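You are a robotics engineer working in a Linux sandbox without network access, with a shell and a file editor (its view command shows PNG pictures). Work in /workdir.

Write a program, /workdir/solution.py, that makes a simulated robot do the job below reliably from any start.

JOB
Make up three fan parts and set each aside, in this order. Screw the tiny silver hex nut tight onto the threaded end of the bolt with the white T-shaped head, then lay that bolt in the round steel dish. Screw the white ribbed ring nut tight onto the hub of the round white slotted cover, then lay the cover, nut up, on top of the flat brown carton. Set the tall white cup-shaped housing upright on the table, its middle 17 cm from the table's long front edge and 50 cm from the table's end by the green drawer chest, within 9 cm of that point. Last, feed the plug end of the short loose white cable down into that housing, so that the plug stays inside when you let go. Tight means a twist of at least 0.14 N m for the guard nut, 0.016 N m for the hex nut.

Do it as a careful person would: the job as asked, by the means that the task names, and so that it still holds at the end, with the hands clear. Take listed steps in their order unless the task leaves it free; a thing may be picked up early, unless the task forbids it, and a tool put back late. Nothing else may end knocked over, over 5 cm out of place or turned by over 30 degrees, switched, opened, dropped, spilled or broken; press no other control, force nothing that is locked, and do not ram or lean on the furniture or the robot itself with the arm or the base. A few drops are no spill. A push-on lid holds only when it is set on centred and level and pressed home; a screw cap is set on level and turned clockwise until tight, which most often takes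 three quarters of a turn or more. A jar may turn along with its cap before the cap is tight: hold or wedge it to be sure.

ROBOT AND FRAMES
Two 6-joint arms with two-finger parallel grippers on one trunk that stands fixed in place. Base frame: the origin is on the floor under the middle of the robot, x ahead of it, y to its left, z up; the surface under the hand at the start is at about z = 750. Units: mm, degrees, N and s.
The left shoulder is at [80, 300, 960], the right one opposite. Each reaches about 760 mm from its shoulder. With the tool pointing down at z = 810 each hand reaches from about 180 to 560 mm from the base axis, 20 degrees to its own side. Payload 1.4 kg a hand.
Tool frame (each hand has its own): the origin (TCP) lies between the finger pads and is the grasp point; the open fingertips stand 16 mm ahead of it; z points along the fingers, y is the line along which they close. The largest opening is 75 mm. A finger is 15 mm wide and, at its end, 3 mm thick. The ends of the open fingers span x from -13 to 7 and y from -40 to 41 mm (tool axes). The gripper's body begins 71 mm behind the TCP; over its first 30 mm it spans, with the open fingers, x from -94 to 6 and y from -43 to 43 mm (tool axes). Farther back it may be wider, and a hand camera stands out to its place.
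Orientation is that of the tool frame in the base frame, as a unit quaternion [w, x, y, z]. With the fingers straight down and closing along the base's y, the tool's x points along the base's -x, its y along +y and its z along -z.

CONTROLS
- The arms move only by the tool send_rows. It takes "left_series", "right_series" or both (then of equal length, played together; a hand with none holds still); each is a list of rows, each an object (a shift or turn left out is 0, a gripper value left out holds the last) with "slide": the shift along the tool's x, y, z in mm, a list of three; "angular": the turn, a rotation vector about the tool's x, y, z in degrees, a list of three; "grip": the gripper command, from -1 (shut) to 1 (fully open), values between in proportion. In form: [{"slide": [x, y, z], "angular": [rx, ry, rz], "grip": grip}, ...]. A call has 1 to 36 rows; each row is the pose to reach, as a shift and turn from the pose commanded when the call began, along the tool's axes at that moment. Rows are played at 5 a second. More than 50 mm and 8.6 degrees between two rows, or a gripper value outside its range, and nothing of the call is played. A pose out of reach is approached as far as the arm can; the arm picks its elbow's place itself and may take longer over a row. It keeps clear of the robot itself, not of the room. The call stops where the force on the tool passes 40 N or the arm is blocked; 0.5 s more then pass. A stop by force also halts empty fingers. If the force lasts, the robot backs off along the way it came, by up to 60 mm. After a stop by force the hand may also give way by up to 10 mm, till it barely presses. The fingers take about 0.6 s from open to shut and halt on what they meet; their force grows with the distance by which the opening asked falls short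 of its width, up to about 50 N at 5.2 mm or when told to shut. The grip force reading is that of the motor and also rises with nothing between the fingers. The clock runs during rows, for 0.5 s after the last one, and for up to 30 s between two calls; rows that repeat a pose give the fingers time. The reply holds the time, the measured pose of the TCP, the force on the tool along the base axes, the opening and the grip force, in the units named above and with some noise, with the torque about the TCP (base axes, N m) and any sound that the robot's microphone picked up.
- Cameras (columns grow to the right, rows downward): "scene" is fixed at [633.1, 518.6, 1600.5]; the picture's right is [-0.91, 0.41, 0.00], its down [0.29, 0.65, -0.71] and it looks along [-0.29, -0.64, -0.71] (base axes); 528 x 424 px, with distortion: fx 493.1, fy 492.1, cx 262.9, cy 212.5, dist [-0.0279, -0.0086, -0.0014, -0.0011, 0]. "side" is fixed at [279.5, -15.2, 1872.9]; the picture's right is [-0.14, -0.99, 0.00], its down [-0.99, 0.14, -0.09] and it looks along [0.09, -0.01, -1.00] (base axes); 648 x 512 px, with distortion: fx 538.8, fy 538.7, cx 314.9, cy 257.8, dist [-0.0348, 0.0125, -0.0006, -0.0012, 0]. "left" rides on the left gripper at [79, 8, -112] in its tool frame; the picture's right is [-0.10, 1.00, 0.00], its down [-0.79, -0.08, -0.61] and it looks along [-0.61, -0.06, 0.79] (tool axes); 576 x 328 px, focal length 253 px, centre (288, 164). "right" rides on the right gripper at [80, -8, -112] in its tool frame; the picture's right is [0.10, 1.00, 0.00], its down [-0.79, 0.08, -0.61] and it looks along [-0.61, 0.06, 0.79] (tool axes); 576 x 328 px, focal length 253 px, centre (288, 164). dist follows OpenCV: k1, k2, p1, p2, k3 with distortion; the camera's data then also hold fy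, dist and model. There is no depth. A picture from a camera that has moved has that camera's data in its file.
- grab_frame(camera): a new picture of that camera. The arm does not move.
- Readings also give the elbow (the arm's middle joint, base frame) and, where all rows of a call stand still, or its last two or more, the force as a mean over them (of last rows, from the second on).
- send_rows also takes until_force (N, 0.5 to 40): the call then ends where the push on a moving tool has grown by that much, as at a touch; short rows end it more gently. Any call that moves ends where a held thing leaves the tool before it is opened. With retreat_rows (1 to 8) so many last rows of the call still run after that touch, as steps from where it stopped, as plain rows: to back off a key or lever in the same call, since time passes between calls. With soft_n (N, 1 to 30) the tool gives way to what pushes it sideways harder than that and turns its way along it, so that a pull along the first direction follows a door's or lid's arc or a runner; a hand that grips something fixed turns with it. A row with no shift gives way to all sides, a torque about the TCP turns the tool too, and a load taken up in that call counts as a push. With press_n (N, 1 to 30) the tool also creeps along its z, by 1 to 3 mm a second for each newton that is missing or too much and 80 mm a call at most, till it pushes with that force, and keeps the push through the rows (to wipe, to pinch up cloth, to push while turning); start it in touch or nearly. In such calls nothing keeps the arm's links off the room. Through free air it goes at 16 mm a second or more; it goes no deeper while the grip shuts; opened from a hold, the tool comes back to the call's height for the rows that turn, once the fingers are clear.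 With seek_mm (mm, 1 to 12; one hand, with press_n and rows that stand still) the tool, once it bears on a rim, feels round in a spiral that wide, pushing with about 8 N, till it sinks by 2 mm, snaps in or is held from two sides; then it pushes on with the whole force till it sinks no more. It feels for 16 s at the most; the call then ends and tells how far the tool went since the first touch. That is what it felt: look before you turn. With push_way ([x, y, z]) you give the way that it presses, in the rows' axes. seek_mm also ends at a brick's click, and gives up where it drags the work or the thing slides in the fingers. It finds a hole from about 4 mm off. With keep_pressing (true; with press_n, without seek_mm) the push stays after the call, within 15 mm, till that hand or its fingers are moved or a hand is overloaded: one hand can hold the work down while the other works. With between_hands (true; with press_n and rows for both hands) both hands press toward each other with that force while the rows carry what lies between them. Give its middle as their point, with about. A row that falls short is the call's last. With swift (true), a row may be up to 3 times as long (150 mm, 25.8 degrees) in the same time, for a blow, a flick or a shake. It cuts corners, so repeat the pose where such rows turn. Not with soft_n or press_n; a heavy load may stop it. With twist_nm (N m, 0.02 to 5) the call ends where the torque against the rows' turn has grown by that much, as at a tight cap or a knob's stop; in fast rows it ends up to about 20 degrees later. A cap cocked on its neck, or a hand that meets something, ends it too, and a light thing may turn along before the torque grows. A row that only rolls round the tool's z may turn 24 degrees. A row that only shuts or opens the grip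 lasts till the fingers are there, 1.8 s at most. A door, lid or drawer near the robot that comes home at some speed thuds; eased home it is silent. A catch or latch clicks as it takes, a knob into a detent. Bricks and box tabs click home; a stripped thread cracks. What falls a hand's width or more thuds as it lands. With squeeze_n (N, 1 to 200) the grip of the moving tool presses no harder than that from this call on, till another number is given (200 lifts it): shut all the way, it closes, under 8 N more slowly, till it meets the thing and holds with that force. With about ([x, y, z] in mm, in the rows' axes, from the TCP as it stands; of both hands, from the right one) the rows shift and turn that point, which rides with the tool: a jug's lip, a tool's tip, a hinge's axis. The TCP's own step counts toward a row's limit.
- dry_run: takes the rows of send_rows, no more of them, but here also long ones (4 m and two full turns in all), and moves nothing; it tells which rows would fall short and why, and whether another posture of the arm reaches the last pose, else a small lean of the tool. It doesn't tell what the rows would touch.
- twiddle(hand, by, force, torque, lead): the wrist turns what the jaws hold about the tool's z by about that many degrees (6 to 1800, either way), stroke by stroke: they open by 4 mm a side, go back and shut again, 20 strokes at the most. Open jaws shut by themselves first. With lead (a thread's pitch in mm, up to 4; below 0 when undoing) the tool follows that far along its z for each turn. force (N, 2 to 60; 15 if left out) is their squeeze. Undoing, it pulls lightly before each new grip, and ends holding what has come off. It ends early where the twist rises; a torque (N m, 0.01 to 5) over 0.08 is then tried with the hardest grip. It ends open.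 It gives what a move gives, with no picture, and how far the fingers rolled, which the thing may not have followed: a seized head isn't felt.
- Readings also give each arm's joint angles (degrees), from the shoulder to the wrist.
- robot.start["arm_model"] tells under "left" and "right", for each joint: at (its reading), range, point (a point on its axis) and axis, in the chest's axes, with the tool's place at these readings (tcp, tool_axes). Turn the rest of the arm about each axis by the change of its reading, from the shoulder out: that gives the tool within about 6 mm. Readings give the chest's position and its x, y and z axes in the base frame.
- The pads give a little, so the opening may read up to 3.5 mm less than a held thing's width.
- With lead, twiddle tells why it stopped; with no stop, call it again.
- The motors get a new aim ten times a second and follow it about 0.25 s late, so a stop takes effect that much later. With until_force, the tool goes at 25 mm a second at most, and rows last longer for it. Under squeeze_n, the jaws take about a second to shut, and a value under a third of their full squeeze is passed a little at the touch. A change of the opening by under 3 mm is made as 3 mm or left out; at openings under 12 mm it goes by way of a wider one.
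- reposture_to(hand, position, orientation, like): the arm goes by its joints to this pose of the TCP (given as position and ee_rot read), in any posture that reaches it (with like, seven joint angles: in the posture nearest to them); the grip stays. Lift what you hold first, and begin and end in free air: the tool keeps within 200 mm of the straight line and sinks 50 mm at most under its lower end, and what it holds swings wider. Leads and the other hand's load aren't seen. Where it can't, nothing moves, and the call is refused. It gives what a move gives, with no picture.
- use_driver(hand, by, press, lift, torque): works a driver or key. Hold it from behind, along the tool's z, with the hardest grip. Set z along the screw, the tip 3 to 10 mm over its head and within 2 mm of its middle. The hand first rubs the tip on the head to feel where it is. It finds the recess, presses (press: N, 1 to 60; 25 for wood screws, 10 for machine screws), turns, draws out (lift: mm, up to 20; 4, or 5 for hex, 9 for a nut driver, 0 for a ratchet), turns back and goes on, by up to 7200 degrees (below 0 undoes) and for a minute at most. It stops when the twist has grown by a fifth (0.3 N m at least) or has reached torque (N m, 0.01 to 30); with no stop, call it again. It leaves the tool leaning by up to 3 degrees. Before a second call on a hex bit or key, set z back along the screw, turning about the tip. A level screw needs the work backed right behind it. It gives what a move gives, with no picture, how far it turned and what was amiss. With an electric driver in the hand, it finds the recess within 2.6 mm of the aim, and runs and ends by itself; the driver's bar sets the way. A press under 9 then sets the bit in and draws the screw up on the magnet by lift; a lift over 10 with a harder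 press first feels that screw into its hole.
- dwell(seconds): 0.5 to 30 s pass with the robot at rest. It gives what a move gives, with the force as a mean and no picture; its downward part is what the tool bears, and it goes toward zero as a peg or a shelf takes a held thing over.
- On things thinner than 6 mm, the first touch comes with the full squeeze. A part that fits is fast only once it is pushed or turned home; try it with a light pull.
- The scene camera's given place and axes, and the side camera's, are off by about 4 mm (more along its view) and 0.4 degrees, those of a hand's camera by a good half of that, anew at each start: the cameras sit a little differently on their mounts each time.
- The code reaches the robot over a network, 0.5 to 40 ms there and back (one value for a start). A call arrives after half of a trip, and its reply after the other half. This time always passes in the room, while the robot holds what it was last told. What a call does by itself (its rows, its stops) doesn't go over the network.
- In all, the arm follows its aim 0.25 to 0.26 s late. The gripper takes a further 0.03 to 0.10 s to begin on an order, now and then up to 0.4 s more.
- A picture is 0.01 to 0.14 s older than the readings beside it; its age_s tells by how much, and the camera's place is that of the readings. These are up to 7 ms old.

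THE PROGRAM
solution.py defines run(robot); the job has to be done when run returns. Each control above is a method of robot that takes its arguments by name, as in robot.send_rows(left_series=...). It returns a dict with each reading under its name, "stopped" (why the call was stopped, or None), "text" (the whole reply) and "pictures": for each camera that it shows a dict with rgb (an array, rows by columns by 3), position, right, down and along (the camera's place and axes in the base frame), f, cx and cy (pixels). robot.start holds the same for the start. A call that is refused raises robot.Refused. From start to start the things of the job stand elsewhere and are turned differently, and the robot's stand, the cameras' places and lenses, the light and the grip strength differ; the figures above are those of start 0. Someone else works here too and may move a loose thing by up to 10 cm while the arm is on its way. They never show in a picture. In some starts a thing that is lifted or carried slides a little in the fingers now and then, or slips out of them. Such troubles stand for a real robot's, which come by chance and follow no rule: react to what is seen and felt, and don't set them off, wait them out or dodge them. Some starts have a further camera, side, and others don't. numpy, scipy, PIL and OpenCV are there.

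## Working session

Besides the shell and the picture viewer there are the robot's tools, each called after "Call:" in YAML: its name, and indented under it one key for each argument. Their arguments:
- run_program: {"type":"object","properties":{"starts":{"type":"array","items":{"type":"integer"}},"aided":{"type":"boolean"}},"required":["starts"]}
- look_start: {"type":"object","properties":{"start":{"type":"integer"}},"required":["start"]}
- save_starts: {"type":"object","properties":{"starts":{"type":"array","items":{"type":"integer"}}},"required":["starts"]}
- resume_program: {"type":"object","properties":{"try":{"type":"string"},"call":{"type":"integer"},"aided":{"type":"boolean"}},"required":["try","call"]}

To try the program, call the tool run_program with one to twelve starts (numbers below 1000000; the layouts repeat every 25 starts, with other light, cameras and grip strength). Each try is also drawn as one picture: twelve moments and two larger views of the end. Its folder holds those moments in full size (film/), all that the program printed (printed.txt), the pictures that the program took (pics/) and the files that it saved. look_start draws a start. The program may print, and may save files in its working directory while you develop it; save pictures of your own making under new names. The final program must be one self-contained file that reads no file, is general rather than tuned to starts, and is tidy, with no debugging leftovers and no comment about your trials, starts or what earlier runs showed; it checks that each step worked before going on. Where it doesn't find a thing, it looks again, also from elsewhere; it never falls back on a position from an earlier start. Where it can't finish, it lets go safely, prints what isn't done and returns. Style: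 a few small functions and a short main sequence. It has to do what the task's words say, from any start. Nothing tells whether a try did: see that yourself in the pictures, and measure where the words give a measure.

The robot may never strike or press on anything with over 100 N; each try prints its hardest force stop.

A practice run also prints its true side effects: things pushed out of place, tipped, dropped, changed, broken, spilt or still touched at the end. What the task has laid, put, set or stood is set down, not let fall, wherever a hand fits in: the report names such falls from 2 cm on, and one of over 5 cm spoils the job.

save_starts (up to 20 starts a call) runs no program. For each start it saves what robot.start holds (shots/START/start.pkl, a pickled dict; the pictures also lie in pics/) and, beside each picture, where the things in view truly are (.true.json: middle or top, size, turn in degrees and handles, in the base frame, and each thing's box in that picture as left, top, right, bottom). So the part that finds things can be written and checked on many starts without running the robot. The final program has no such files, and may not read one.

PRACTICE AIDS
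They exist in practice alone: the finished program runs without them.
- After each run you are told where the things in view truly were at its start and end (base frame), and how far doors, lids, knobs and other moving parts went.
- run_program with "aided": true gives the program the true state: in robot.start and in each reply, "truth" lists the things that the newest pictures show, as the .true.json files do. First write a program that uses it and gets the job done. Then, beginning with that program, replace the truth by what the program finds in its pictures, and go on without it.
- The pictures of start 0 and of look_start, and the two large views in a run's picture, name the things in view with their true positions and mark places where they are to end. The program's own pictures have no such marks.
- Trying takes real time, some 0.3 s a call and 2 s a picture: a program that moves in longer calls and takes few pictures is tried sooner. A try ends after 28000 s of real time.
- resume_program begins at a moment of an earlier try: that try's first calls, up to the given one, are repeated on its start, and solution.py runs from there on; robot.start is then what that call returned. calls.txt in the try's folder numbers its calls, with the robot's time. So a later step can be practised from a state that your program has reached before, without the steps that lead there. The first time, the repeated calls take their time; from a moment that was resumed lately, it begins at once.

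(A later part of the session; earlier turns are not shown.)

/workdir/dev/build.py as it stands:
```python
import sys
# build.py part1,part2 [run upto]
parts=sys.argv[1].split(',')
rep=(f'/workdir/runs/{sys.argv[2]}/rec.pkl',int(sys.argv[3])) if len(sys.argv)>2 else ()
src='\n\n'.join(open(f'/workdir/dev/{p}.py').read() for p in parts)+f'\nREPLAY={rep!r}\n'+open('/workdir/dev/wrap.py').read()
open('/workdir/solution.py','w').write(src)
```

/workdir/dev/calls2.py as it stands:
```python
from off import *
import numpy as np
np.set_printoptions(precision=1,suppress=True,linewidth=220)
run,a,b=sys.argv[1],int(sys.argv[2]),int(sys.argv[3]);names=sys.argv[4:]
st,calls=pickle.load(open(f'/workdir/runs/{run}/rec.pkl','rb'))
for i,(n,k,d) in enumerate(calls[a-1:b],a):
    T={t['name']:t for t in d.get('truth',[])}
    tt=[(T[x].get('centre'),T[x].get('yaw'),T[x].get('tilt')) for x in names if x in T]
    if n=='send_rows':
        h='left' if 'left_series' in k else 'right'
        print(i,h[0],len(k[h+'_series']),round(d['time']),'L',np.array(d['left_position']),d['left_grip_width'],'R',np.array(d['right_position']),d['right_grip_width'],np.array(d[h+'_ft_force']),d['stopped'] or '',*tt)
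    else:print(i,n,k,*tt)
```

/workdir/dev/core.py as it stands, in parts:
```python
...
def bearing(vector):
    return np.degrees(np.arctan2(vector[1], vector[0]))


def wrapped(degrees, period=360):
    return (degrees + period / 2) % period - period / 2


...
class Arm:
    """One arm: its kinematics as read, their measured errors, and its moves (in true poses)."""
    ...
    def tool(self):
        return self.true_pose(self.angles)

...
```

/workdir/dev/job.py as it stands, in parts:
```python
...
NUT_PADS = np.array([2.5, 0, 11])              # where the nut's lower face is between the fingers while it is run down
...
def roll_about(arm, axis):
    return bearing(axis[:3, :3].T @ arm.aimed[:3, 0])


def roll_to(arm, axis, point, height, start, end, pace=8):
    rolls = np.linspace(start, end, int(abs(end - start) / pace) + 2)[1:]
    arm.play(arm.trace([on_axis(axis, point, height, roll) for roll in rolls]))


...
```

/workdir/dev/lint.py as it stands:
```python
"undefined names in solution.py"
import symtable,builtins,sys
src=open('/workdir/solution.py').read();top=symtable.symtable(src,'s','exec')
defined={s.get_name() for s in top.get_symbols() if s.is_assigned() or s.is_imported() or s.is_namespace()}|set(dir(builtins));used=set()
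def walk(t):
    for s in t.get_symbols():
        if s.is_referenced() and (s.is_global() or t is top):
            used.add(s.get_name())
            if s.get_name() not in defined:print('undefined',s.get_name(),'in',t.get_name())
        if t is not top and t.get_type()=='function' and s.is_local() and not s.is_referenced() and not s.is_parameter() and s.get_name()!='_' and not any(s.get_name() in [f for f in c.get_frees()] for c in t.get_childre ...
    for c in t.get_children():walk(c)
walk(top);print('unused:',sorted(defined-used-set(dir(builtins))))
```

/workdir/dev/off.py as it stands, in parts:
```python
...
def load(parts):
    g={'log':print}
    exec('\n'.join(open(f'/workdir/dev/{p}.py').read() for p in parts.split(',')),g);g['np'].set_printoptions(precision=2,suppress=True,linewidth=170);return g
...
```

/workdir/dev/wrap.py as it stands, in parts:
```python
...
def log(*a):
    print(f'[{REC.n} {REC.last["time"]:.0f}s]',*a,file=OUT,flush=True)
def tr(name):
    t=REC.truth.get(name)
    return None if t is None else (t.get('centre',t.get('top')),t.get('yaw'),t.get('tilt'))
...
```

```bash
cd /workdir/dev; grep "regrip\|shank\|TROUBLE\|done\|station" ../runs/032_start131/out.txt | grep -v "guard\|765.0\|766" | cut -c1-170 | head -50; echo; sed -n '/regrip 1620/,/TROUBLE/p' ../runs/032_start131/out.txt | cut -c1-100 | awk 'NR%1==0' | head -60; grep "regrip" ../runs/032_start148/out.txt | head -14 | cut -c1-140
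```

```text
[106 242s] station [ 367. -120.  870.] 80
[116 266s] shank [ 2.76 -1.03 -3.06] 27.970447952937917 [ 1.74 -2.1  -0.65] [array([2.55, 2.32]), array([0.1 , 2.22]), array([ 0.22, -1.65]), array([ 1.21, -0.67])]
[130 304s] regrip 0 9.9 [-0.17  0.61  0.92] ([385.0, -139.0, 894.0], 107.0, 15) ([381.0, -134.0, 873.0], 36.0, 15)
[137 327s] regrip 180 9.9 [0.3  0.56 2.42] ([384.0, -139.0, 893.0], -72.0, 15) ([381.0, -134.0, 871.0], 36.0, 15)
[143 341s] TROUBLE fit_hex_nut rehearsed: the held thing left the tool
[176 421s] station [ 367. -120.  870.] 80
[186 445s] shank [1.92 1.67 1.8 ] 31.146015636167284 [ 3.77 -4.44 -1.32] [array([2.58, 2.59]), array([-0.2,  1.6]), array([-0.3, -1.2]), array([ 1.21, -0.68])]
[192 458s] regrip 360 9.9 [-0.05 -0.04 -0.62] ([383.0, -136.0, 897.0], -72.0, 11) ([380.0, -133.0, 876.0], -144.0, 11)
[199 481s] regrip 540 9.9 [-0.29 -0.24  1.29] ([382.0, -135.0, 894.0], 107.0, 12) ([379.0, -132.0, 873.0], -144.0, 12)
[207 504s] regrip 720 9.9 [-1.04  0.1   0.3 ] ([382.0, -135.0, 892.0], -72.0, 12) ([380.0, -131.0, 872.0], -144.0, 12)
[214 526s] regrip 900 9.9 [-0.76 -0.26  0.68] ([382.0, -134.0, 892.0], 108.0, 12) ([380.0, -131.0, 872.0], -144.0, 12)
[222 552s] regrip 1080 9.9 [-1.33 -0.13  0.52] ([383.0, -134.0, 892.0], -71.0, 12) ([380.0, -131.0, 873.0], -144.0, 12)
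[229 575s] regrip 1260 9.9 [-1.07 -0.78  1.72] ([383.0, -133.0, 890.0], 108.0, 12) ([380.0, -130.0, 871.0], -143.0, 12)
[237 598s] regrip 1440 9.9 [-1.28 -0.86  1.38] ([383.0, -134.0, 890.0], -72.0, 12) ([380.0, -130.0, 872.0], -144.0, 12)
[244 621s] regrip 1620 9.9 [-1.33 -1.07  2.01] ([383.0, -133.0, 890.0], 108.0, 12) ([381.0, -130.0, 872.0], -144.0, 12)
[262 652s] regrip 1800 9.9 [-1.42 -0.67  1.45] ([383.0, -133.0, 889.0], -73.0, 12) ([381.0, -130.0, 872.0], -143.0, 12)
[280 682s] regrip 1980 9.9 [-1.25 -1.17  2.15] ([383.0, -133.0, 888.0], 109.0, 12) ([381.0, -130.0, 871.0], -143.0, 12)
[289 700s] regrip 2025 9.9 [-1.64 -2.08  1.47] ([383.0, -133.0, 888.0], 107.0, 12) ([381.0, -130.0, 871.0], -143.0, 12)
[307 730s] regrip 2205 9.9 [-1.25 -1.42  1.61] ([383.0, -133.0, 887.0], 107.0, 12) ([380.0, -130.0, 870.0], -143.0, 13)
[325 761s] regrip 2385 9.9 [-1.09 -1.03  1.91] ([383.0, -133.0, 887.0], 107.0, 12) ([380.0, -130.0, 870.0], -143.0, 12)
[327 764s] TROUBLE fit_hex_nut stopped in row 3 (right hand): the held thing left the tool; the commanded pose is now the measured one
[348 816s] station [ 367. -120.  870.] 80
[358 841s] shank [1.34 3.36 2.91] 29.063202809435737 [ 2.77 -3.74 -1.12] [array([3.13, 2.53]), array([-0.89,  1.5 ]), array([ 0.29, -2.4 ]), array([ 1.41, -0.33])]
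[364 855s] regrip 2400 10.6 [ 0.49 -1.24  1.01] ([381.0, -132.0, 896.0], 97.0, 12) ([379.0, -129.0, 879.0], -144.0, 12)
[373 871s] regrip 2445 11.0 [ 0.07 -2.19  0.81] ([381.0, -132.0, 893.0], 88.0, 13) ([378.0, -129.0, 876.0], -144.0, 13)
[378 880s] done ([380.0, -132.0, 892.0], 88.0, 13) ([377.0, -129.0, 876.0], -144.0, 13)
[569 1265s] TROUBLE feed_cable rehearsed: the held thing left the tool

[244 621s] regrip 1620 9.9 [-1.33 -1.07  2.01] ([383.0, -133.0, 890.0], 108.0, 12) ([381.0, -130.0, 
[245 622s]      1635 9.9 -0.23 ([383.0, -133.0, 890.0], 95.0, 12)
[246 624s]      1650 9.9 -0.1 ([384.0, -133.0, 890.0], 79.0, 12)
[247 625s]      1665 9.9 -0.04 ([383.0, -133.0, 890.0], 64.0, 12)
[248 626s]      1680 9.9 -0.04 ([383.0, -133.0, 889.0], 49.0, 13)
[249 627s]      1695 9.9 -0.05 ([383.0, -133.0, 889.0], 35.0, 13)
[250 628s]      1710 9.9 -0.05 ([383.0, -133.0, 890.0], 20.0, 13)
[251 629s]      1725 9.9 -0.07 ([384.0, -133.0, 890.0], 5.0, 13)
[252 630s]      1740 9.9 -0.07 ([383.0, -132.0, 886.0], -10.0, 14)
[253 632s]      1755 9.9 -0.06 ([383.0, -132.0, 886.0], -25.0, 14)
[254 633s]      1770 9.9 -0.04 ([383.0, -132.0, 885.0], -40.0, 14)
[255 634s]      1785 9.9 -0.06 ([382.0, -132.0, 885.0], -56.0, 13)
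[256 635s]      1800 9.9 -0.05 ([382.0, -132.0, 885.0], -71.0, 13)
[262 652s] regrip 1800 9.9 [-1.42 -0.67  1.45] ([383.0, -133.0, 889.0], -73.0, 12) ([381.0, -130.0, 
[263 653s]      1815 9.9 -0.16 ([383.0, -133.0, 889.0], -86.0, 12)
[264 654s]      1830 9.9 -0.08 ([383.0, -133.0, 888.0], -102.0, 12)
[265 656s]      1845 9.9 -0.09 ([383.0, -133.0, 888.0], -117.0, 12)
[266 657s]      1860 9.9 -0.03 ([383.0, -133.0, 888.0], -131.0, 12)
[267 658s]      1875 9.9 -0.07 ([383.0, -133.0, 888.0], -146.0, 12)
[268 659s]      1890 9.9 -0.04 ([383.0, -133.0, 889.0], -160.0, 12)
[269 660s]      1905 9.9 0.0 ([383.0, -132.0, 886.0], -175.0, 13)
[270 661s]      1920 9.9 -0.06 ([382.0, -132.0, 884.0], 169.0, 13)
[271 662s]      1935 9.9 -0.02 ([382.0, -132.0, 884.0], 154.0, 14)
[272 664s]      1950 9.9 -0.08 ([382.0, -132.0, 884.0], 139.0, 13)
[273 665s]      1965 9.9 -0.09 ([382.0, -132.0, 884.0], 124.0, 14)
[274 666s]      1980 9.9 -0.09 ([382.0, -132.0, 884.0], 108.0, 13)
[280 682s] regrip 1980 9.9 [-1.25 -1.17  2.15] ([383.0, -133.0, 888.0], 109.0, 12) ([381.0, -130.0, 
[281 684s]      1995 9.9 -0.39 ([383.0, -133.0, 888.0], 95.0, 12)
[282 685s]      2010 10.3 -0.28 ([383.0, -132.0, 887.0], 85.0, 12)
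[283 686s]      2025 11.0 -0.12 ([383.0, -133.0, 887.0], 87.0, 12)
[289 700s] regrip 2025 9.9 [-1.64 -2.08  1.47] ([383.0, -133.0, 888.0], 107.0, 12) ([381.0, -130.0, 
[290 701s]      2040 3.8 -0.12 ([383.0, -133.0, 887.0], 94.0, 13)
[291 702s]      2055 4.2 -0.1 ([382.0, -133.0, 887.0], 94.0, 13)
[292 703s]      2070 4.2 -0.12 ([382.0, -133.0, 886.0], 94.0, 13)
[293 704s]      2085 4.2 -0.11 ([382.0, -133.0, 886.0], 94.0, 13)
[294 706s]      2100 4.2 -0.07 ([382.0, -133.0, 886.0], 94.0, 13)
[295 707s]      2115 4.2 -0.06 ([382.0, -133.0, 887.0], 94.0, 13)
[296 708s]      2130 4.2 -0.13 ([383.0, -133.0, 887.0], 94.0, 13)
[297 709s]      2145 4.2 -0.06 ([382.0, -132.0, 883.0], 94.0, 13)
[298 710s]      2160 4.2 -0.06 ([382.0, -132.0, 883.0], 94.0, 13)
[299 711s]      2175 4.2 -0.14 ([382.0, -131.0, 883.0], 94.0, 13)
[300 712s]      2190 4.2 -0.06 ([382.0, -131.0, 883.0], 94.0, 13)
[301 713s]      2205 4.2 -0.04 ([382.0, -131.0, 883.0], 94.0, 13)
[307 730s] regrip 2205 9.9 [-1.25 -1.42  1.61] ([383.0, -133.0, 887.0], 107.0, 12) ([380.0, -130.0, 
[308 732s]      2220 4.2 -0.05 ([382.0, -132.0, 885.0], 98.0, 13)
[309 733s]      2235 4.2 -0.09 ([382.0, -132.0, 885.0], 98.0, 13)
[310 734s]      2250 4.2 -0.04 ([382.0, -132.0, 885.0], 98.0, 13)
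[311 735s]      2265 4.2 -0.09 ([382.0, -132.0, 885.0], 98.0, 13)
[312 736s]      2280 4.2 -0.1 ([382.0, -133.0, 885.0], 98.0, 13)
[313 738s]      2295 4.2 -0.04 ([382.0, -133.0, 886.0], 98.0, 13)
[314 739s]      2310 4.2 -0.07 ([382.0, -132.0, 885.0], 98.0, 13)
[315 740s]      2325 4.2 -0.06 ([382.0, -132.0, 883.0], 98.0, 13)
[316 741s]      2340 4.2 -0.02 ([381.0, -131.0, 882.0], 98.0, 13)
[317 742s]      2355 4.2 -0.13 ([381.0, -131.0, 882.0], 98.0, 13)
[318 744s]      2370 4.2 -0.1 ([381.0, -131.0, 882.0], 98.0, 13)
[319 745s]      2385 4.2 -0.05 ([382.0, -131.0, 882.0], 98.0, 13)
[325 761s] regrip 2385 9.9 [-1.09 -1.03  1.91] ([383.0, -133.0, 887.0], 107.0, 12) ([380.0, -130.0, 
[326 763s]      2400 4.2 -0.22 ([382.0, -132.0, 885.0], 96.0, 13)
[327 764s] TROUBLE fit_hex_nut stopped in row 3 (right hand): the held thing left the tool; the comm
[118 274s] regrip 0 9.8 [ 0.34 -1.45  0.11] ([336.0, -137.0, 898.0], 172.0, 15) ([333.0, -133.0, 875.0], 32.0, 15)
[125 297s] regrip 180 9.8 [ 0.33 -0.48  0.3 ] ([336.0, -137.0, 896.0], -7.0, 15) ([333.0, -132.0, 874.0], 32.0, 15)
[132 319s] regrip 360 9.8 [-0.1  -0.56  1.28] ([336.0, -136.0, 895.0], 172.0, 15) ([333.0, -132.0, 874.0], 32.0, 15)
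[139 342s] regrip 540 9.8 [ 0.21 -0.31  2.  ] ([337.0, -136.0, 894.0], -8.0, 15) ([334.0, -131.0, 873.0], 32.0, 15)
[147 364s] regrip 720 9.8 [-0.4   0.13  2.38] ([338.0, -134.0, 893.0], 172.0, 15) ([335.0, -130.0, 873.0], 33.0, 15)
[154 387s] regrip 900 9.8 [-0.01 -0.26  2.48] ([338.0, -134.0, 893.0], -8.0, 14) ([335.0, -130.0, 873.0], 33.0, 14)
[161 410s] regrip 1080 9.8 [ 0.2  -0.35  2.88] ([338.0, -133.0, 892.0], 172.0, 13) ([335.0, -129.0, 873.0], 33.0, 13)
[169 436s] regrip 1260 9.8 [-0.06 -0.78  3.16] ([338.0, -133.0, 892.0], -8.0, 13) ([335.0, -129.0, 873.0], 33.0, 13)
[177 459s] regrip 1440 10.1 [ 0.29 -1.25  3.18] ([338.0, -132.0, 891.0], 172.0, 13) ([336.0, -128.0, 872.0], 33.0, 13)
[185 486s] regrip 1620 10.1 [-0.04 -0.26  2.28] ([337.0, -131.0, 889.0], -9.0, 13) ([335.0, -128.0, 871.0], 33.0, 13)
[203 516s] regrip 1800 9.8 [-0.14 -0.15  2.67] ([338.0, -131.0, 888.0], 172.0, 13) ([336.0, -127.0, 871.0], 33.0, 13)
[222 549s] regrip 1980 9.8 [-0.06 -0.34  2.7 ] ([337.0, -130.0, 888.0], -8.0, 12) ([335.0, -127.0, 871.0], 33.0, 12)
[233 569s] regrip 2055 10.1 [ 0.36 -0.57  2.38] ([336.0, -130.0, 887.0], -70.0, 12) ([335.0, -127.0, 870.0], 33.0, 12)
[298 710s] regrip 0 43.7 0.02 [ 0.03  0.35 -2.99] ([383.0, -221.0, 783.0], 165.0, 0) ([378.0, -223.0, 765.0], -155.0, 0)
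```

```bash
cd /workdir/dev; cat > t45.py <<'E'
import re,glob,pickle,sys,numpy as np
for f in sorted(glob.glob('../runs/03[1]_*/out.txt')):
    L=open(f).read().splitlines()
    n=[int(l[1:].split()[0]) for l in L if '] done' in l]
    if not n: continue
    n=n[0];calls=pickle.load(open(f.replace('out.txt','rec.pkl'),'rb'))[1];out=[]
    for name,kw,d in calls[n-22:n+3]:
        T={t['name']:t for t in d.get('truth',[])}
        if 'hex nut' in T and 'wing bolt' in T and 'time' in d:out.append(f"{(T['hex nut']['yaw']-T['wing bolt']['yaw'])%360:.0f}/{d['right_grip_width']:.1f}")
    print(f[8:20],*out)
print(T['wing bolt'])
E
python3 t45.py
```

```text
031_start125 339/28.0 339/28.0 339/28.0 339/28.0 339/27.9 338/10.0 328/10.0 310/10.0 306/10.5 307/11.4 309/28.3 309/28.4 309/28.4 309/28.4 309/28.4 310/28.3 310/11.5 309/11.2 310/10.1 306/10.7 309/32.7 309/32.7 309/32.7 341/32.7
031_start127 353/10.0 338/10.0 324/10.0 325/28.0 325/28.0 325/28.0 325/28.0 325/28.0 325/10.0 314/10.0 315/11.0 317/28.0 317/28.0 317/28.0 317/28.0 317/28.0 317/28.0 320/10.0 314/10.0 315/11.0 317/33.0 317/33.0 317/33.0 330/33.0
031_start129 2/9.8 348/9.8 334/9.8 334/28.0 334/28.0 334/28.0 334/28.0 334/28.0 335/28.0 335/9.8 322/9.8 322/10.8 324/28.0 324/28.0 324/28.0 324/28.0 325/28.0 333/10.1 323/10.1 322/10.8 325/32.9 325/32.9 325/32.9 345/32.9
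031_start130 160/9.9 145/9.9 145/27.9 145/27.9 145/27.9 145/27.9 145/27.9 145/27.9 145/10.0 140/10.5 142/11.2 144/28.4 144/28.2 144/28.2 144/28.2 144/28.4 144/10.0 140/10.5 141/11.2 144/33.3 144/33.3 144/33.3 162/33.3
031_start134 6/9.9 352/9.9 337/9.9 322/9.9 323/28.1 323/28.1 323/28.1 323/28.1 323/28.1 322/10.1 314/10.4 315/11.2 317/28.3 317/28.1 317/28.1 317/28.1 318/28.1 318/9.9 314/10.1 315/11.2 318/33.3 318/33.3 318/33.3 334/33.3
031_start135 6/10.0 351/10.0 337/10.0 322/10.0 323/27.8 323/27.8 323/27.8 323/27.8 323/27.8 323/10.0 315/10.4 317/11.5 318/28.1 318/28.1 318/28.1 318/28.1 318/28.1 320/10.0 315/10.4 317/11.1 318/33.3 319/33.3 319/33.3 335/33.3
031_start137 1/10.0 347/10.0 333/10.0 318/10.0 318/28.1 318/28.1 318/28.1 318/28.1 318/28.1 318/10.0 311/10.4 313/11.3 315/28.3 315/28.3 315/28.3 315/28.3 315/28.3 315/10.0 312/10.4 313/11.3 315/33.3 315/33.3 315/33.3 324/33.3
031_start146 180/9.8 166/9.8 151/9.8 137/9.8 137/27.7 137/27.7 137/27.7 137/27.7 137/27.7 137/9.8 131/10.1 134/11.3 136/28.1 136/28.1 136/28.1 136/28.1 136/28.1 135/9.8 132/10.5 135/32.4 135/32.4 135/32.4 147/32.4
{'name': 'wing bolt', 'centre': [652.0, 5.0, 842.0], 'size': [33.0, 12.0, 43.0], 'yaw': 63.0, 'tilt': 51, 'foot_top_z': [824.0, 860.0]}
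```

```bash
cd /workdir/dev; grep "done" ../runs/032_start148/out.txt; cat > x4.py <<'E'
_turn=turn_hex_nut
def rel():
    a,b=tr('hex nut'),tr('wing bolt');return (a[1]-b[1])%360,a[1],b[2]
def turn_hex_nut(bench,shank):
    global SH;SH=shank
    return _turn(bench,shank)
def back_off(right):
    left=right.other;log('cammed',rel(),right.opening)
    right.grip(20);log('open',rel())
    for s in (1,2,3,5,1,1):
        axis=left.tool@SH;roll=roll_about(right,axis)
        yaw=bearing(right.tool[:3,0]);off=wrapped(tr('hex nut')[1]-yaw-PHASE,60)
        log('off',off,roll)
        roll_to(right,axis,NUT_PADS,-9,roll,roll-off,3);roll-=off
        right.grip(0,squeeze_n=s);right.grip(0);right.grip(0);log('shut',s,rel(),right.opening,right.reply['right_grip_force'])
        for k in range(4):
            roll_to(right,axis,NUT_PADS,-9,roll,roll-5,3);roll-=5;right.grip(0)
            log('   back',rel(),right.opening,right.reply['right_grip_force'],round(right.moment@axis[:3,2],2))
        right.grip(20,squeeze_n=25);log('open',rel())
    raise SystemExit
PHASE=30
_grip=Arm.grip
def grip(arm,opening,**o):
    global PHASE
    _grip(arm,opening,**o)
    if o.get('squeeze_n')==25 and opening==0 and arm.opening<10.2: PHASE=wrapped(tr('hex nut')[1]-bearing(arm.tool[:3,0]),60);log('phase',PHASE)
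Arm.grip=grip
E
python3 calls2.py 032_start148 232 243 "hex nut" | cut -c1-150
```

```text
[237 575s] done ([336.0, -130.0, 888.0], -70.0, 12) ([334.0, -127.0, 871.0], 33.0, 12)
232 r 9 566 L [ 323.3 -121.5  865.4] 31.6 R [ 339.4 -135.2  898.6] 27.7 [ 1.2 -0.4  1.3]  ([335.0, -131.0, 888.0], -70.0, 12)
233 r 5 569 L [ 324.2 -120.5  865.1] 31.6 R [ 338.1 -136.   898.7] 10.1 [ 1.  -1.3  1.6]  ([336.0, -130.0, 887.0], -70.0, 12)
234 r 3 570 L [ 322.4 -121.6  865.3] 31.6 R [ 336.  -136.8  899.1] 10.5 [-4.5 -3.2  0. ]  ([335.0, -131.0, 887.0], -73.0, 12)
235 r 3 572 L [ 323.9 -121.   866.2] 32.0 R [ 339.  -135.5  900.9] 11.3 [-0.9 -2.   2.4]  ([337.0, -130.0, 888.0], -72.0, 12)
236 r 5 573 L [ 323.6 -120.2  864.9] 31.6 R [ 339.5 -136.6  900.8] 33.5 [-4.2 -3.6  0.8]  ([336.0, -130.0, 887.0], -70.0, 12)
237 r 7 575 L [ 324.  -120.6  865.8] 31.6 R [ 345.2 -145.5  941.2] 33.5 [-2.7 -0.3 -2.1]  ([336.0, -130.0, 888.0], -70.0, 12)
238 r 21 580 L [ 323.8 -121.1  866.2] 31.6 R [ 231.7 -417.7  966.2] 33.5 [ 1.4 -0.3  1. ]  ([336.0, -131.0, 889.0], -70.0, 11)
239 l 19 585 L [639.   12.3 848.5] 31.6 R [ 231.5 -417.7  966.2] 33.5 [-7.7  3.6  1.3]  ([664.0, -2.0, 861.0], -43.0, 44)
240 grab_frame {'camera': 'left'} ([664.0, -2.0, 861.0], -43.0, 44)
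241 l 6 587 L [639.3  11.8 804.5] 31.6 R [ 231.5 -417.7  966.1] 33.5 [ 0.9 -1.6  1.5]  ([664.0, -2.0, 817.0], -43.0, 44)
242 l 10 589 L [639.   13.1 781.3] 31.6 R [ 231.4 -417.6  966.1] 33.5 [-2.2  0.8  1.9]  ([664.0, 0.0, 793.0], -43.0, 44)
243 l 3 590 L [639.   13.2 781.7] 31.6 R [ 231.4 -417.6  966.1] 33.5 [ 1.  -0.3  0.2]  ([664.0, 0.0, 793.0], -43.0, 44)
```

```bash
cd /workdir/dev; python3 build.py core,see,move,job,x4 032_start148 235; python3 lint.py; tail -3 ../runs/032_start148/calls.txt | cut -c1-100; sed -n 236,238p ../runs/032_start148/calls.txt | cut -c1-100
```

```text
unused local grip in play
unused local errors in cameras
unused local along in centre_line
undefined SH in back_off
unused local k in back_off
unused local k in call
unused: ['layout', 'os', 'time', 'zlib']
461 1039.2 s send_rows
462 1039.2 s grab_frame
463 1044.0 s send_rows
236 573.3 s send_rows
237 575.2 s send_rows
238 580.3 s send_rows
```

Call:
resume_program:
  try: "032_start148"
  call: 235
  aided: true

```text
start 148: the program ran to its end; ended at 716 s after 79 calls; force stops 0; side effects: wing bolt is still touched; picture: runs/033_start148/film.png
truly, at the start (base frame, mm): wing bolt middle [410.0, 41.0, 755.0], turned 0.0 degrees; steel screw dish top [670.0, 0.0, 751.0], turned -90.0 degrees; front cover middle [381.0, -221.0, 765.0], turned -151.0 degrees; flat carton middle [450.0, 190.0, 775.0], turned 0.0 degrees; motor cowl middle [646.0, -222.0, 831.0], turned -150.0 degrees; table's front leaf top [410.0, -30.0, 750.0], turned -90.0 degrees; cable plug middle [448.0, -332.0, 753.0], turned 4.0 degrees; pliers middle [401.0, 362.0, 758.0], turned 0.0 degrees; white cable middle [544.0, -315.0, 752.0]; insulating tape middle [590.0, 310.0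, 759.0], turned -90.0 degrees; crank wheel middle [409.0, -532.0, 785.0], turned to 0.0 degrees (shut 0.0, open 360.0); hex nut middle [410.0, -70.0, 753.0], turned -90.0 degrees; guard nut middle [490.0, -50.0, 757.0], turned -90.0 degrees; fan motor middle [413.0, -573.0, 789.0], turned -90.0 degrees; paint brush middle [660.0, 405.0, 757.0], turned 7.0 degrees; white motor lead middle [380.0, -604.0, 762.0]
truly, at the end (base frame, mm): wing bolt middle [323.0, -137.0, 858.0], turned 36.0 degrees; steel screw dish top [670.0, 0.0, 751.0], turned -90.0 degrees; front cover middle [381.0, -221.0, 765.0], turned -151.0 degrees; flat carton middle [450.0, 190.0, 775.0], turned 0.0 degrees; motor cowl middle [646.0, -222.0, 831.0], turned -150.0 degrees; table's front leaf top [410.0, -30.0, 750.0], turned -90.0 degrees; cable plug middle [448.0, -332.0, 753.0], turned 4.0 degrees; hex nut middle [331.0, -146.0, 870.0], turned -73.0 degrees; guard nut middle [490.0, -50.0, 757.0], turned -90.0 degrees; white cable middle [544.0, -315.0, 752.0]; steel screw dish middle [670.0, 0.0, 760.0], turned -90.0 degrees; crank wheel middle [409.0, -532.0, 785.0], turned to 0.0 degrees (shut 0.0, open 360.0)
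truly, parts that move: crank wheel turns from 0 (shut) to 360 (open) degrees: 0 at the start, 0 to 0 on the way, 0 at the end; motor shaft turns from 0 (shut) to 360 (open) degrees: -0.1 at the start, -0.1 to -0.1 on the way, -0.1 at the end
```

```bash
cd /workdir/dev; sed -n '/cammed/,$p' ../runs/033_start148/out.txt | cut -c1-120; grep phase ../runs/033_start148/out.txt | head -20 | cut -c1-50 | paste -s
```

```text
[235 572s] cammed (255.0, -72.0, 12) 11.3
[236 602s] open (258.0, -69.0, 12)
[236 602s] off -29.661071141292965 -49.5876706047738
[240 610s] shut 1 (258.0, -69.0, 12) 10.9 3.7
[242 612s]    back (259.0, -68.0, 12) 10.9 3.4 0.11
[244 615s]    back (263.0, -64.0, 12) 10.9 4.3 0.07
[246 617s]    back (268.0, -59.0, 12) 10.9 4.4 0.08
[248 620s]    back (273.0, -54.0, 12) 10.9 4.2 0.05
[249 622s] open (273.0, -54.0, 12)
[249 622s] off -3.3990021768100576 -40.04899133596796
[253 628s] shut 2 (275.0, -52.0, 12) 10.5 23.4
[255 630s]    back (278.0, -49.0, 12) 10.5 24.0 0.32
[257 633s]    back (279.0, -48.0, 12) 10.1 23.8 0.79
[259 635s]    back (281.0, -46.0, 13) 10.1 22.7 1.26
[261 638s]    back (283.0, -44.0, 14) 10.1 23.3 1.74
[262 639s] open (283.0, -44.0, 15)
[262 639s] off 0.1407494384107082 -54.67212480489802
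[266 645s] shut 3 (283.0, -44.0, 18) 10.5 6.5
[268 648s]    back (284.0, -43.0, 18) 10.5 6.0 2.42
[270 650s]    back (286.0, -41.0, 19) 10.1 6.2 2.96
[272 652s]    back (288.0, -38.0, 21) 10.1 5.4 3.44
[274 655s]    back (290.0, -35.0, 23) 10.1 5.2 3.7
[275 656s] open (250.0, -77.0, 39)
[275 656s] off -3.40981929653735 -81.6248459846643
[279 663s] shut 5 (250.0, -79.0, 39) 0.0 6.3
[281 665s]    back (251.0, -73.0, 41) 0.0 6.9 0.13
[283 668s]    back (251.0, -72.0, 41) 0.0 6.4 0.18
[285 670s]    back (251.0, -73.0, 41) 0.0 7.0 0.2
[287 673s]    back (251.0, -73.0, 41) 0.0 7.3 0.3
[288 674s] open (252.0, -74.0, 41)
[288 674s] off -19.083818561104806 -97.21329878643694
[292 682s] shut 1 (251.0, -72.0, 42) 0.0 38.1
[294 684s]    back (251.0, -72.0, 42) 0.0 38.3 0.13
[296 686s]    back (251.0, -72.0, 42) 0.0 37.9 0.16
[298 689s]    back (251.0, -72.0, 42) 0.0 38.1 0.23
[300 691s]    back (251.0, -72.0, 42) 0.0 37.4 0.29
[301 693s] open (250.0, -74.0, 42)
[301 693s] off -19.782000989060393 -97.1412861475832
[305 704s] shut 1 (251.0, -72.0, 43) 20.3 0.5
[307 707s]    back (250.0, -72.0, 43) 0.0 38.4 0.08
[309 710s]    back (250.0, -72.0, 43) 0.0 38.6 0.16
[311 712s]    back (250.0, -72.0, 43) 0.0 38.6 0.16
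[313 715s]    back (251.0, -72.0, 43) 0.0 39.0 0.16
[314 716s] open (251.0, -73.0, 43)
[118 274s] phase 1.494731786947284	[125 297s] phase 2.3002033245992806	[132 319s] phase 1.250005765169874	[139 342s] phase 1.26306272446638	[147 364s] phase 1.7106729016516056	[154 387s] phase 1.2507494793726721	[161 410s] phase 1.263692995852864	[169 436s] phase 1.4505316990110515	[177 459s] phase 1.2032202240328616	[185 486s] phase 0.6277799102858381	[203 516s] phase 1.5671554588515164	[222 549s] phase 1.5541616041529664	[233 569s] phase 0.039487194386140345
```

```bash
cd /workdir/dev; python3 calls2.py 033_start148 236 276 "hex nut" "wing bolt" | cut -c1-170 | awk 'NR%2==1'; python3 - <<'E'
import pickle,glob,collections
C=collections.Counter()
for f in sorted(glob.glob('../runs/03[12]_*/rec.pkl')):
    for n,k,d in pickle.load(open(f,'rb'))[1]:
        for l in d.get('text','').splitlines():
            if any(w in l.lower() for w in('sound','crack','click','thud','heard')):C[f[8:20],l[:80]]+=1
print(*C.items(),sep='\n')
E
```

```text
236 r 5 602 L [ 325.1 -119.7  865. ] 31.6 R [ 337.5 -135.6  901. ] 20.3 [-3.3 -3.4  2.4]  ([338.0, -129.0, 887.0], -69.0, 12) ([336.0, -126.0, 870.0], 33.0, 12)
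238 r 5 607 L [ 325.1 -119.9  865.6] 31.6 R [ 340.2 -130.4  893.8] 10.9 [1.2 0.7 0.9]  ([338.0, -129.0, 888.0], -69.0, 12) ([336.0, -126.0, 871.0], 33.0, 12)
240 r 5 610 L [ 325.  -120.   865.6] 31.6 R [ 340.1 -130.5  893.8] 10.9 [1.3 0.5 0.7]  ([337.0, -129.0, 888.0], -69.0, 12) ([336.0, -127.0, 871.0], 33.0, 12)
242 r 5 612 L [ 324.6 -120.2  865.4] 31.6 R [ 339.1 -130.1  893.2] 10.9 [3.6 2.4 1. ]  ([337.0, -130.0, 887.0], -68.0, 12) ([335.0, -127.0, 871.0], 33.0, 12)
244 r 5 615 L [ 324.3 -120.1  865.3] 31.6 R [ 338.7 -130.   892.9] 10.9 [3.7 2.3 0.5]  ([337.0, -130.0, 887.0], -64.0, 12) ([335.0, -127.0, 870.0], 33.0, 12)
246 r 5 617 L [ 324.2 -120.1  865.2] 31.6 R [ 338.3 -130.3  892.8] 10.9 [3.1 1.1 1.2]  ([337.0, -130.0, 887.0], -59.0, 12) ([335.0, -127.0, 870.0], 33.0, 12)
248 r 5 620 L [ 324.1 -120.1  864.9] 31.6 R [ 337.8 -129.8  892.3] 10.9 [2.7 1.4 0.8]  ([337.0, -130.0, 887.0], -54.0, 12) ([335.0, -127.0, 870.0], 33.0, 12)
250 r 2 622 L [ 323.4 -120.6  865.2] 31.6 R [ 338.8 -132.   890.6] 20.3 [ 3.4  1.  -1.8]  ([336.0, -130.0, 888.0], -54.0, 12) ([334.0, -127.0, 871.0], 33.0, 12)
252 r 5 626 L [ 323.7 -120.6  865.3] 31.6 R [ 336.3 -131.3  890.9] 10.5 [ 1.3  1.  -0.4]  ([336.0, -130.0, 888.0], -52.0, 12) ([334.0, -127.0, 871.0], 33.0, 12)
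254 r 2 629 L [ 323.9 -120.5  865.5] 31.6 R [ 336.3 -131.2  891.2] 10.1 [6.6 4.1 2. ]  ([336.0, -130.0, 888.0], -49.0, 12) ([334.0, -127.0, 871.0], 33.0, 12)
256 r 2 631 L [ 326.1 -119.8  866.5] 31.6 R [ 336.7 -130.8  891.8] 10.1 [5.3 2.4 1.6]  ([337.0, -130.0, 889.0], -48.0, 13) ([335.0, -127.0, 872.0], 33.0, 12)
258 r 2 634 L [ 326.9 -119.5  867.4] 31.6 R [ 336.4 -132.2  892.6] 10.1 [8.  2.7 1.5]  ([336.0, -132.0, 890.0], -46.0, 13) ([335.0, -128.0, 873.0], 33.0, 13)
260 r 2 636 L [ 327.  -119.4  867.8] 31.6 R [ 336.  -133.   893.3] 10.1 [10.2  3.   1.1]  ([336.0, -132.0, 890.0], -44.0, 14) ([335.0, -128.0, 873.0], 33.0, 14)
262 r 5 639 L [ 325.6 -119.9  868.1] 31.6 R [ 339.  -134.5  892.6] 19.9 [9.5 1.4 2.5]  ([335.0, -134.0, 890.0], -44.0, 15) ([334.0, -129.0, 874.0], 33.0, 15)
264 r 5 642 L [ 324.5 -120.7  868.5] 31.6 R [ 334.5 -135.5  893.4] 10.5 [9.2 1.6 1.5]  ([334.0, -136.0, 890.0], -44.0, 18) ([332.0, -131.0, 874.0], 33.0, 18)
266 r 5 645 L [ 324.4 -120.8  868.6] 31.6 R [ 334.5 -135.5  893.4] 10.5 [9.5 2.3 1.8]  ([334.0, -136.0, 890.0], -44.0, 18) ([332.0, -131.0, 874.0], 33.0, 18)
268 r 5 648 L [ 325.1 -120.9  870.1] 31.6 R [ 334.6 -135.8  894.9] 10.5 [11.3  2.8  2.9]  ([334.0, -137.0, 892.0], -43.0, 18) ([333.0, -131.0, 875.0], 33.0, 18)
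270 r 5 650 L [ 325.3 -120.9  871. ] 31.6 R [ 334.5 -136.4  895.6] 10.1 [14.7  3.6  2.6]  ([334.0, -137.0, 893.0], -41.0, 19) ([333.0, -132.0, 877.0], 33.0, 19)
272 r 5 652 L [ 324.5 -121.   871.1] 32.0 R [ 333.9 -137.7  896.2] 10.1 [14.3  3.5  3.7]  ([333.0, -138.0, 893.0], -38.0, 20) ([332.0, -132.0, 877.0], 34.0, 21)
274 r 5 655 L [ 323.3 -121.2  870.7] 32.0 R [ 334.1 -138.7  896.3] 10.1 [16.5  3.9  4.8]  ([334.0, -140.0, 893.0], -35.0, 23) ([332.0, -133.0, 877.0], 35.0, 23)
276 r 2 658 L [ 290.6 -140.4  871.7] 32.4 R [ 360.6 -142.2  900.3] 19.5 [14.   1.5 -0.1]  ([306.0, -166.0, 889.0], -80.0, 39) ([299.0, -157.0, 875.0], 30.0, 39)
(('032_start131', 'heard: thud'), 1)
(('032_start133', 'heard: thud'), 1)
```

```bash
cd /workdir/runs/033_start148; ls film; python3 - <<'E'
import pickle,numpy as np
np.set_printoptions(precision=1,suppress=True,linewidth=200)
st,c=pickle.load(open('rec.pkl','rb'))
for i in list(range(231,237))+list(range(246,278,2)):
    d=c[i-1][2]
    if 'time' in d:print(i,np.array(d['right_joint angles']),np.array(d['left_joint angles']),np.array(d['right_moment']),np.array(d['left_moment']),np.array(d['left_ft_force']))
E
```

```text
00_0s.png
01_22s.png
02_47s.png
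03_79s.png
04_106s.png
05_139s.png
06_222s.png
07_289s.png
08_371s.png
09_468s.png
10_602s.png
11_716s.png
231 [ 28.8  17.6   0.   98.5  68.   73.5 -81.6] [ 57.4  32.3   0.  136.  -67.6  88.9   2.3] [-0. -0.  0.] [ 0.   0.1 -0. ] [-0.1  1.2  0.4]
232 [ 29.6  18.    0.  101.3  63.8  73.6 -80.5] [ 57.4  32.4   0.  136.  -67.2  88.9   2.1] [0.1 0.1 0. ] [-0.1  0.  -0.1] [ 1.5  1.5 -0.6]
233 [ 29.5  18.    0.  101.3  64.1  73.4 -80.4] [ 57.5  32.4   0.  136.  -67.1  89.4   2.1] [ 0.2  0.1 -0.1] [-0.2 -0.   0. ] [ 0.7  1.2 -0.9]
234 [ 29.4  20.    0.   98.9  65.1  73.9 -68.2] [ 57.5  32.4   0.  136.  -67.1  88.8   2.8] [0.3 0.  0.3] [-0.2  0.2 -0.1] [0.4 0.9 0.1]
235 [ 28.3  22.2   0.   95.8  65.7  73.6 -54.8] [ 57.   32.4   0.  136.  -67.3  88.6   4.5] [ 0.5 -0.2  0.3] [-0.5  0.4 -0.3] [ 1.7  1.9 -0.6]
236 [ 28.4  22.4   0.   95.5  65.9  73.8 -52.8] [ 57.2  32.4   0.  136.1 -67.2  89.2   2.9] [ 0.2 -0.1  0.1] [-0.3  0.1 -0.1] [ 1.2  2.2 -1.2]
246 [ 27.2  27.    0.   92.   66.6  72.6 -38.1] [ 57.5  32.4   0.  136.1 -67.3  89.5   2.3] [ 0.   0.  -0.1] [-0.   0.1  0.1] [ 1.1  1.3 -0.8]
248 [ 27.8  26.3   0.   92.8  66.4  72.9 -42.6] [ 57.5  32.4   0.  136.1 -67.2  89.5   2.3] [ 0.   0.  -0.1] [-0.   0.   0.1] [ 0.1  0.6 -1.6]
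250 [ 27.4  26.    0.   93.6  65.1  73.1 -40.3] [ 57.6  32.4   0.  136.1 -67.5  89.5   2.1] [ 0.1 -0.   0.1] [0.1 0.1 0.1] [0.6 0.7 0. ]
252 [ 27.5  26.    0.   93.6  65.6  72.8 -40. ] [ 57.6  32.4   0.  136.1 -67.5  89.6   2.1] [0.1 0.  0. ] [-0.   0.1  0.1] [0.1 1.6 0. ]
254 [ 27.7  25.4   0.   94.2  65.3  72.7 -42.8] [ 57.6  32.4   0.  136.1 -67.5  89.7   1.9] [ 0.1  0.2 -0.4] [-0.1 -0.2  0.2] [ 0.   0.5 -0.8]
256 [ 27.7  24.8   0.   94.9  64.7  72.4 -44.6] [ 57.8  32.4   0.  136.1 -67.7  90.6   0.5] [ 0.   0.7 -0.7] [ 0.  -0.6  0.6] [-2.7  0.8 -0.6]
258 [ 27.6  23.9   0.   95.8  64.2  72.1 -46.6] [ 58.1  32.4   0.  136.1 -67.9  91.4  -1.1] [-0.   1.  -1.1] [ 0.  -1.1  0.9] [-2.8 -1.1 -1.8]
260 [ 27.5  23.3   0.   96.4  64.2  71.7 -49.1] [ 58.5  32.4   0.  136.1 -68.   92.1  -2.7] [-0.1  1.5 -1.5] [ 0.1 -1.5  1.2] [-4.2 -1.4 -1.6]
262 [ 27.2  23.3   0.   96.4  63.7  71.9 -49.4] [ 58.7  32.4   0.  136.3 -68.4  92.2  -3. ] [-0.   1.6 -1.5] [ 0.1 -1.7  1.2] [-4.9 -0.4 -1.1]
264 [ 27.3  18.3   0.  102.6  57.9  72.2 -47.8] [ 59.   32.4   0.  136.3 -68.5  92.2  -4.7] [-0.1  1.9 -1.4] [ 0.3 -1.9  1.3] [-6.4 -1.5 -1.9]
266 [ 27.3  18.3   0.  102.6  57.9  72.2 -47.8] [ 59.   32.4   0.  136.3 -68.5  92.2  -4.7] [-0.2  1.8 -1.4] [ 0.3 -1.9  1.3] [-7.2 -1.2 -1.7]
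268 [ 27.4  17.4   0.  103.4  57.2  72.2 -48.6] [ 59.2  32.4   0.  136.3 -68.8  92.5  -6. ] [-0.2  2.1 -1.9] [ 0.3 -2.4  1.6] [-6.9 -0.8 -2.1]
270 [ 27.2  16.7   0.  104.   57.1  71.8 -50.9] [ 59.5  32.4   0.  136.3 -69.   93.2  -7.7] [-0.2  2.6 -2.3] [ 0.3 -2.8  1.9] [-8.9 -1.4 -2.1]
272 [ 27.1  16.1   0.  104.7  57.   71.2 -53.7] [ 60.   32.4   0.  136.3 -69.   93.8  -9.5] [-0.5  3.1 -2.7] [ 0.5 -3.3  2.2] [-9.8 -1.4 -2.8]
274 [ 27.1  15.2   0.  105.7  56.4  71.2 -56.6] [ 60.4  32.4   0.  136.4 -69.   94.1 -11.4] [-0.5  3.6 -2.8] [ 0.6 -3.8  2.4] [-12.3  -2.5  -3. ]
276 [ 28.7  10.6   0.  110.5  48.7  77.8 -71.7] [ 60.6  32.4   0.  136.5 -69.6  84.5  -0.6] [ 0.   0.7 -0.4] [-0.1 -1.1  0.6] [-9.6 -0.3 -1.1]
```

```bash
cd /workdir/runs/033_start148; python3 -c "
import cv2,numpy as np
a=[cv2.imread('film/'+f) for f in ('09_468s.png','10_602s.png','11_716s.png')];print(a[0].shape)
cv2.imwrite('/workdir/v/a.png',np.hstack(a))"
```

```text
(400, 640, 3)
```

View /workdir/v/a.png

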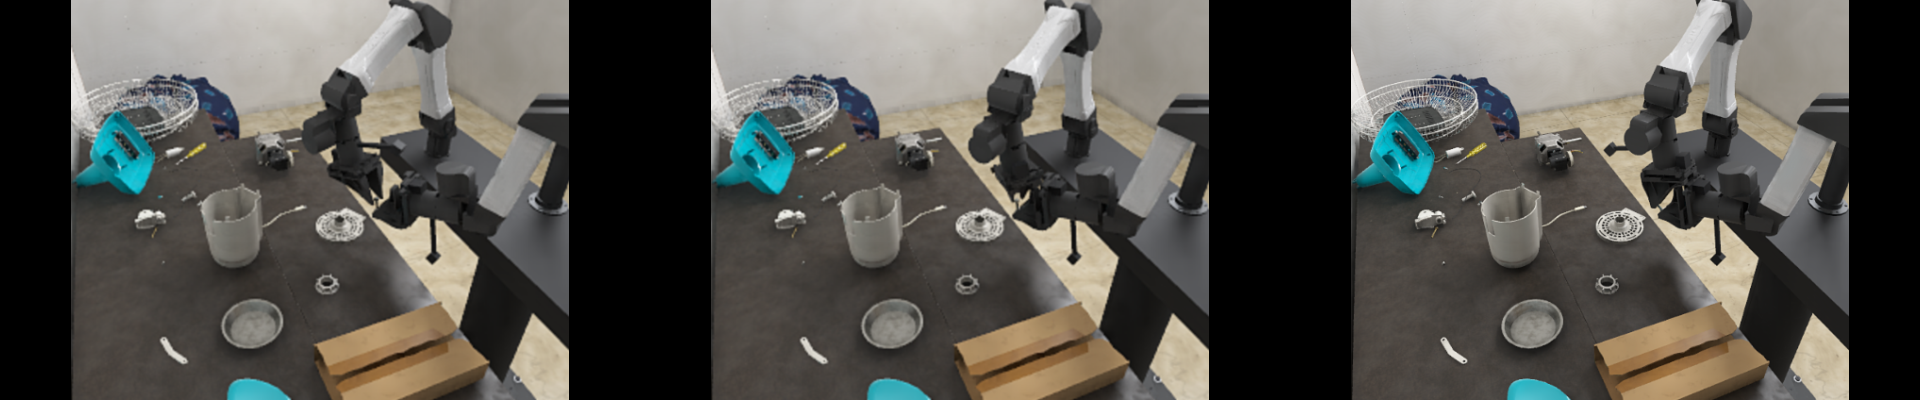

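```bash
cd /workdir/runs/033_start148; python3 -c "
import cv2,numpy as np
a=[cv2.resize(np.uint8(255*(cv2.imread('film/'+f)[100:270,310:500]/255)**.55),None,fx=3.3,fy=3.3,interpolation=cv2.INTER_CUBIC) for f in ('09_468s.png','10_602s.png','11_716s.png')]
cv2.imwrite('/workdir/v/a.png',np.hstack(a))"
```

```text
(no output)
```

View /workdir/v/a.png

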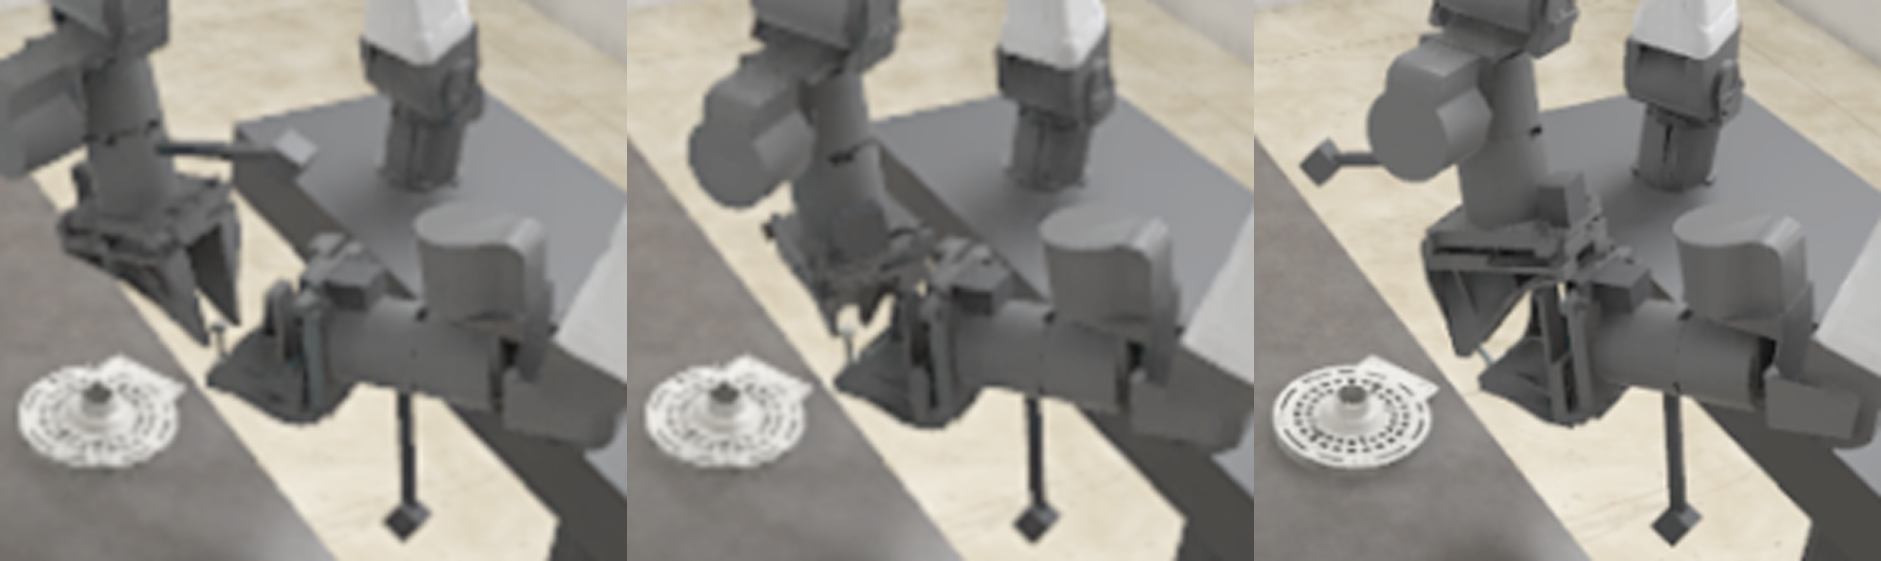

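```bash
cd /workdir/dev; cat > t46.py <<'E'
import re,glob,pickle,sys,numpy as np
for f in sorted(glob.glob('../runs/03[12]_*/out.txt')):
    L=open(f).read().splitlines()
    n=[int(l[1:].split()[0]) for l in L if 'holding housing' in l]
    if not n: continue
    n=n[0];calls=pickle.load(open(f.replace('out.txt','rec.pkl'),'rb'))[1];out=[]
    for name,kw,d in calls[n-1:n+7]:
        T={t['name']:t for t in d.get('truth',[])}
        if 'motor cowl' in T and 'time' in d:t=T['motor cowl'];out.append(f"{t['foot_top_z'][0]-750:.0f}/{t.get('tilt')}/{d['right_position'][2]:.0f}")
    print(f[8:20],*out)
E
python3 t46.py; python3 pics.py 031_start125:380-470 cols=4 zoom=0.8 cam=right
```

```text
031_start125 -1/1/888 63/1/953 48/2/942 14/1/906 -1/1/891 -1/1/891 0/0/891 0/0/942
031_start129 -2/2/884 63/2/949 50/3/940 14/1/902 -1/1/886 -1/1/887 0/0/886 0/0/938
031_start130 -1/1/890 52/2/944 49/2/943 16/1/908 -1/1/890 -1/1/890 0/0/891 0/0/943
031_start134 -1/1/895 58/2/954 46/2/947 14/1/913 -1/1/897 -1/1/898 0/0/897 0/0/948
031_start135 -1/1/890 57/1/953 46/1/946 9/0/907 -1/1/897 -1/1/897 0/0/897 0/0/944
031_start146 -1/1/892 63/0/955 47/2/944 14/1/910 -1/1/894 -1/1/894 0/0/894 0/0/944
032_start126 -1/1/890 60/0/951 45/4/944 11/3/908 -1/2/892 -1/2/893 0/0/893 0/0/944
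032_start131 0/1/889 62/1/951 49/2/940 15/1/904 0/0/888 0/0/888 0/0/887 0/0/941
032_start133 -2/2/904 59/2/965 45/1/952 12/1/919 -2/3/906 -2/3/907 0/0/907 0/0/955
032_start139 -1/2/889 52/1/942 -30/88/941 -30/88/941 -30/88/941 -30/88/977 -30/88/977 -30/88/977
032_start140 -1/1/889 44/2/937 46/3/940 11/3/904 -3/3/891 -3/2/891 0/0/890 0/0/941
032_start148 -2/2/884 40/2/931 44/2/936 6/3/899 -4/6/890 -4/6/891 0/0/889 0/0/938
```

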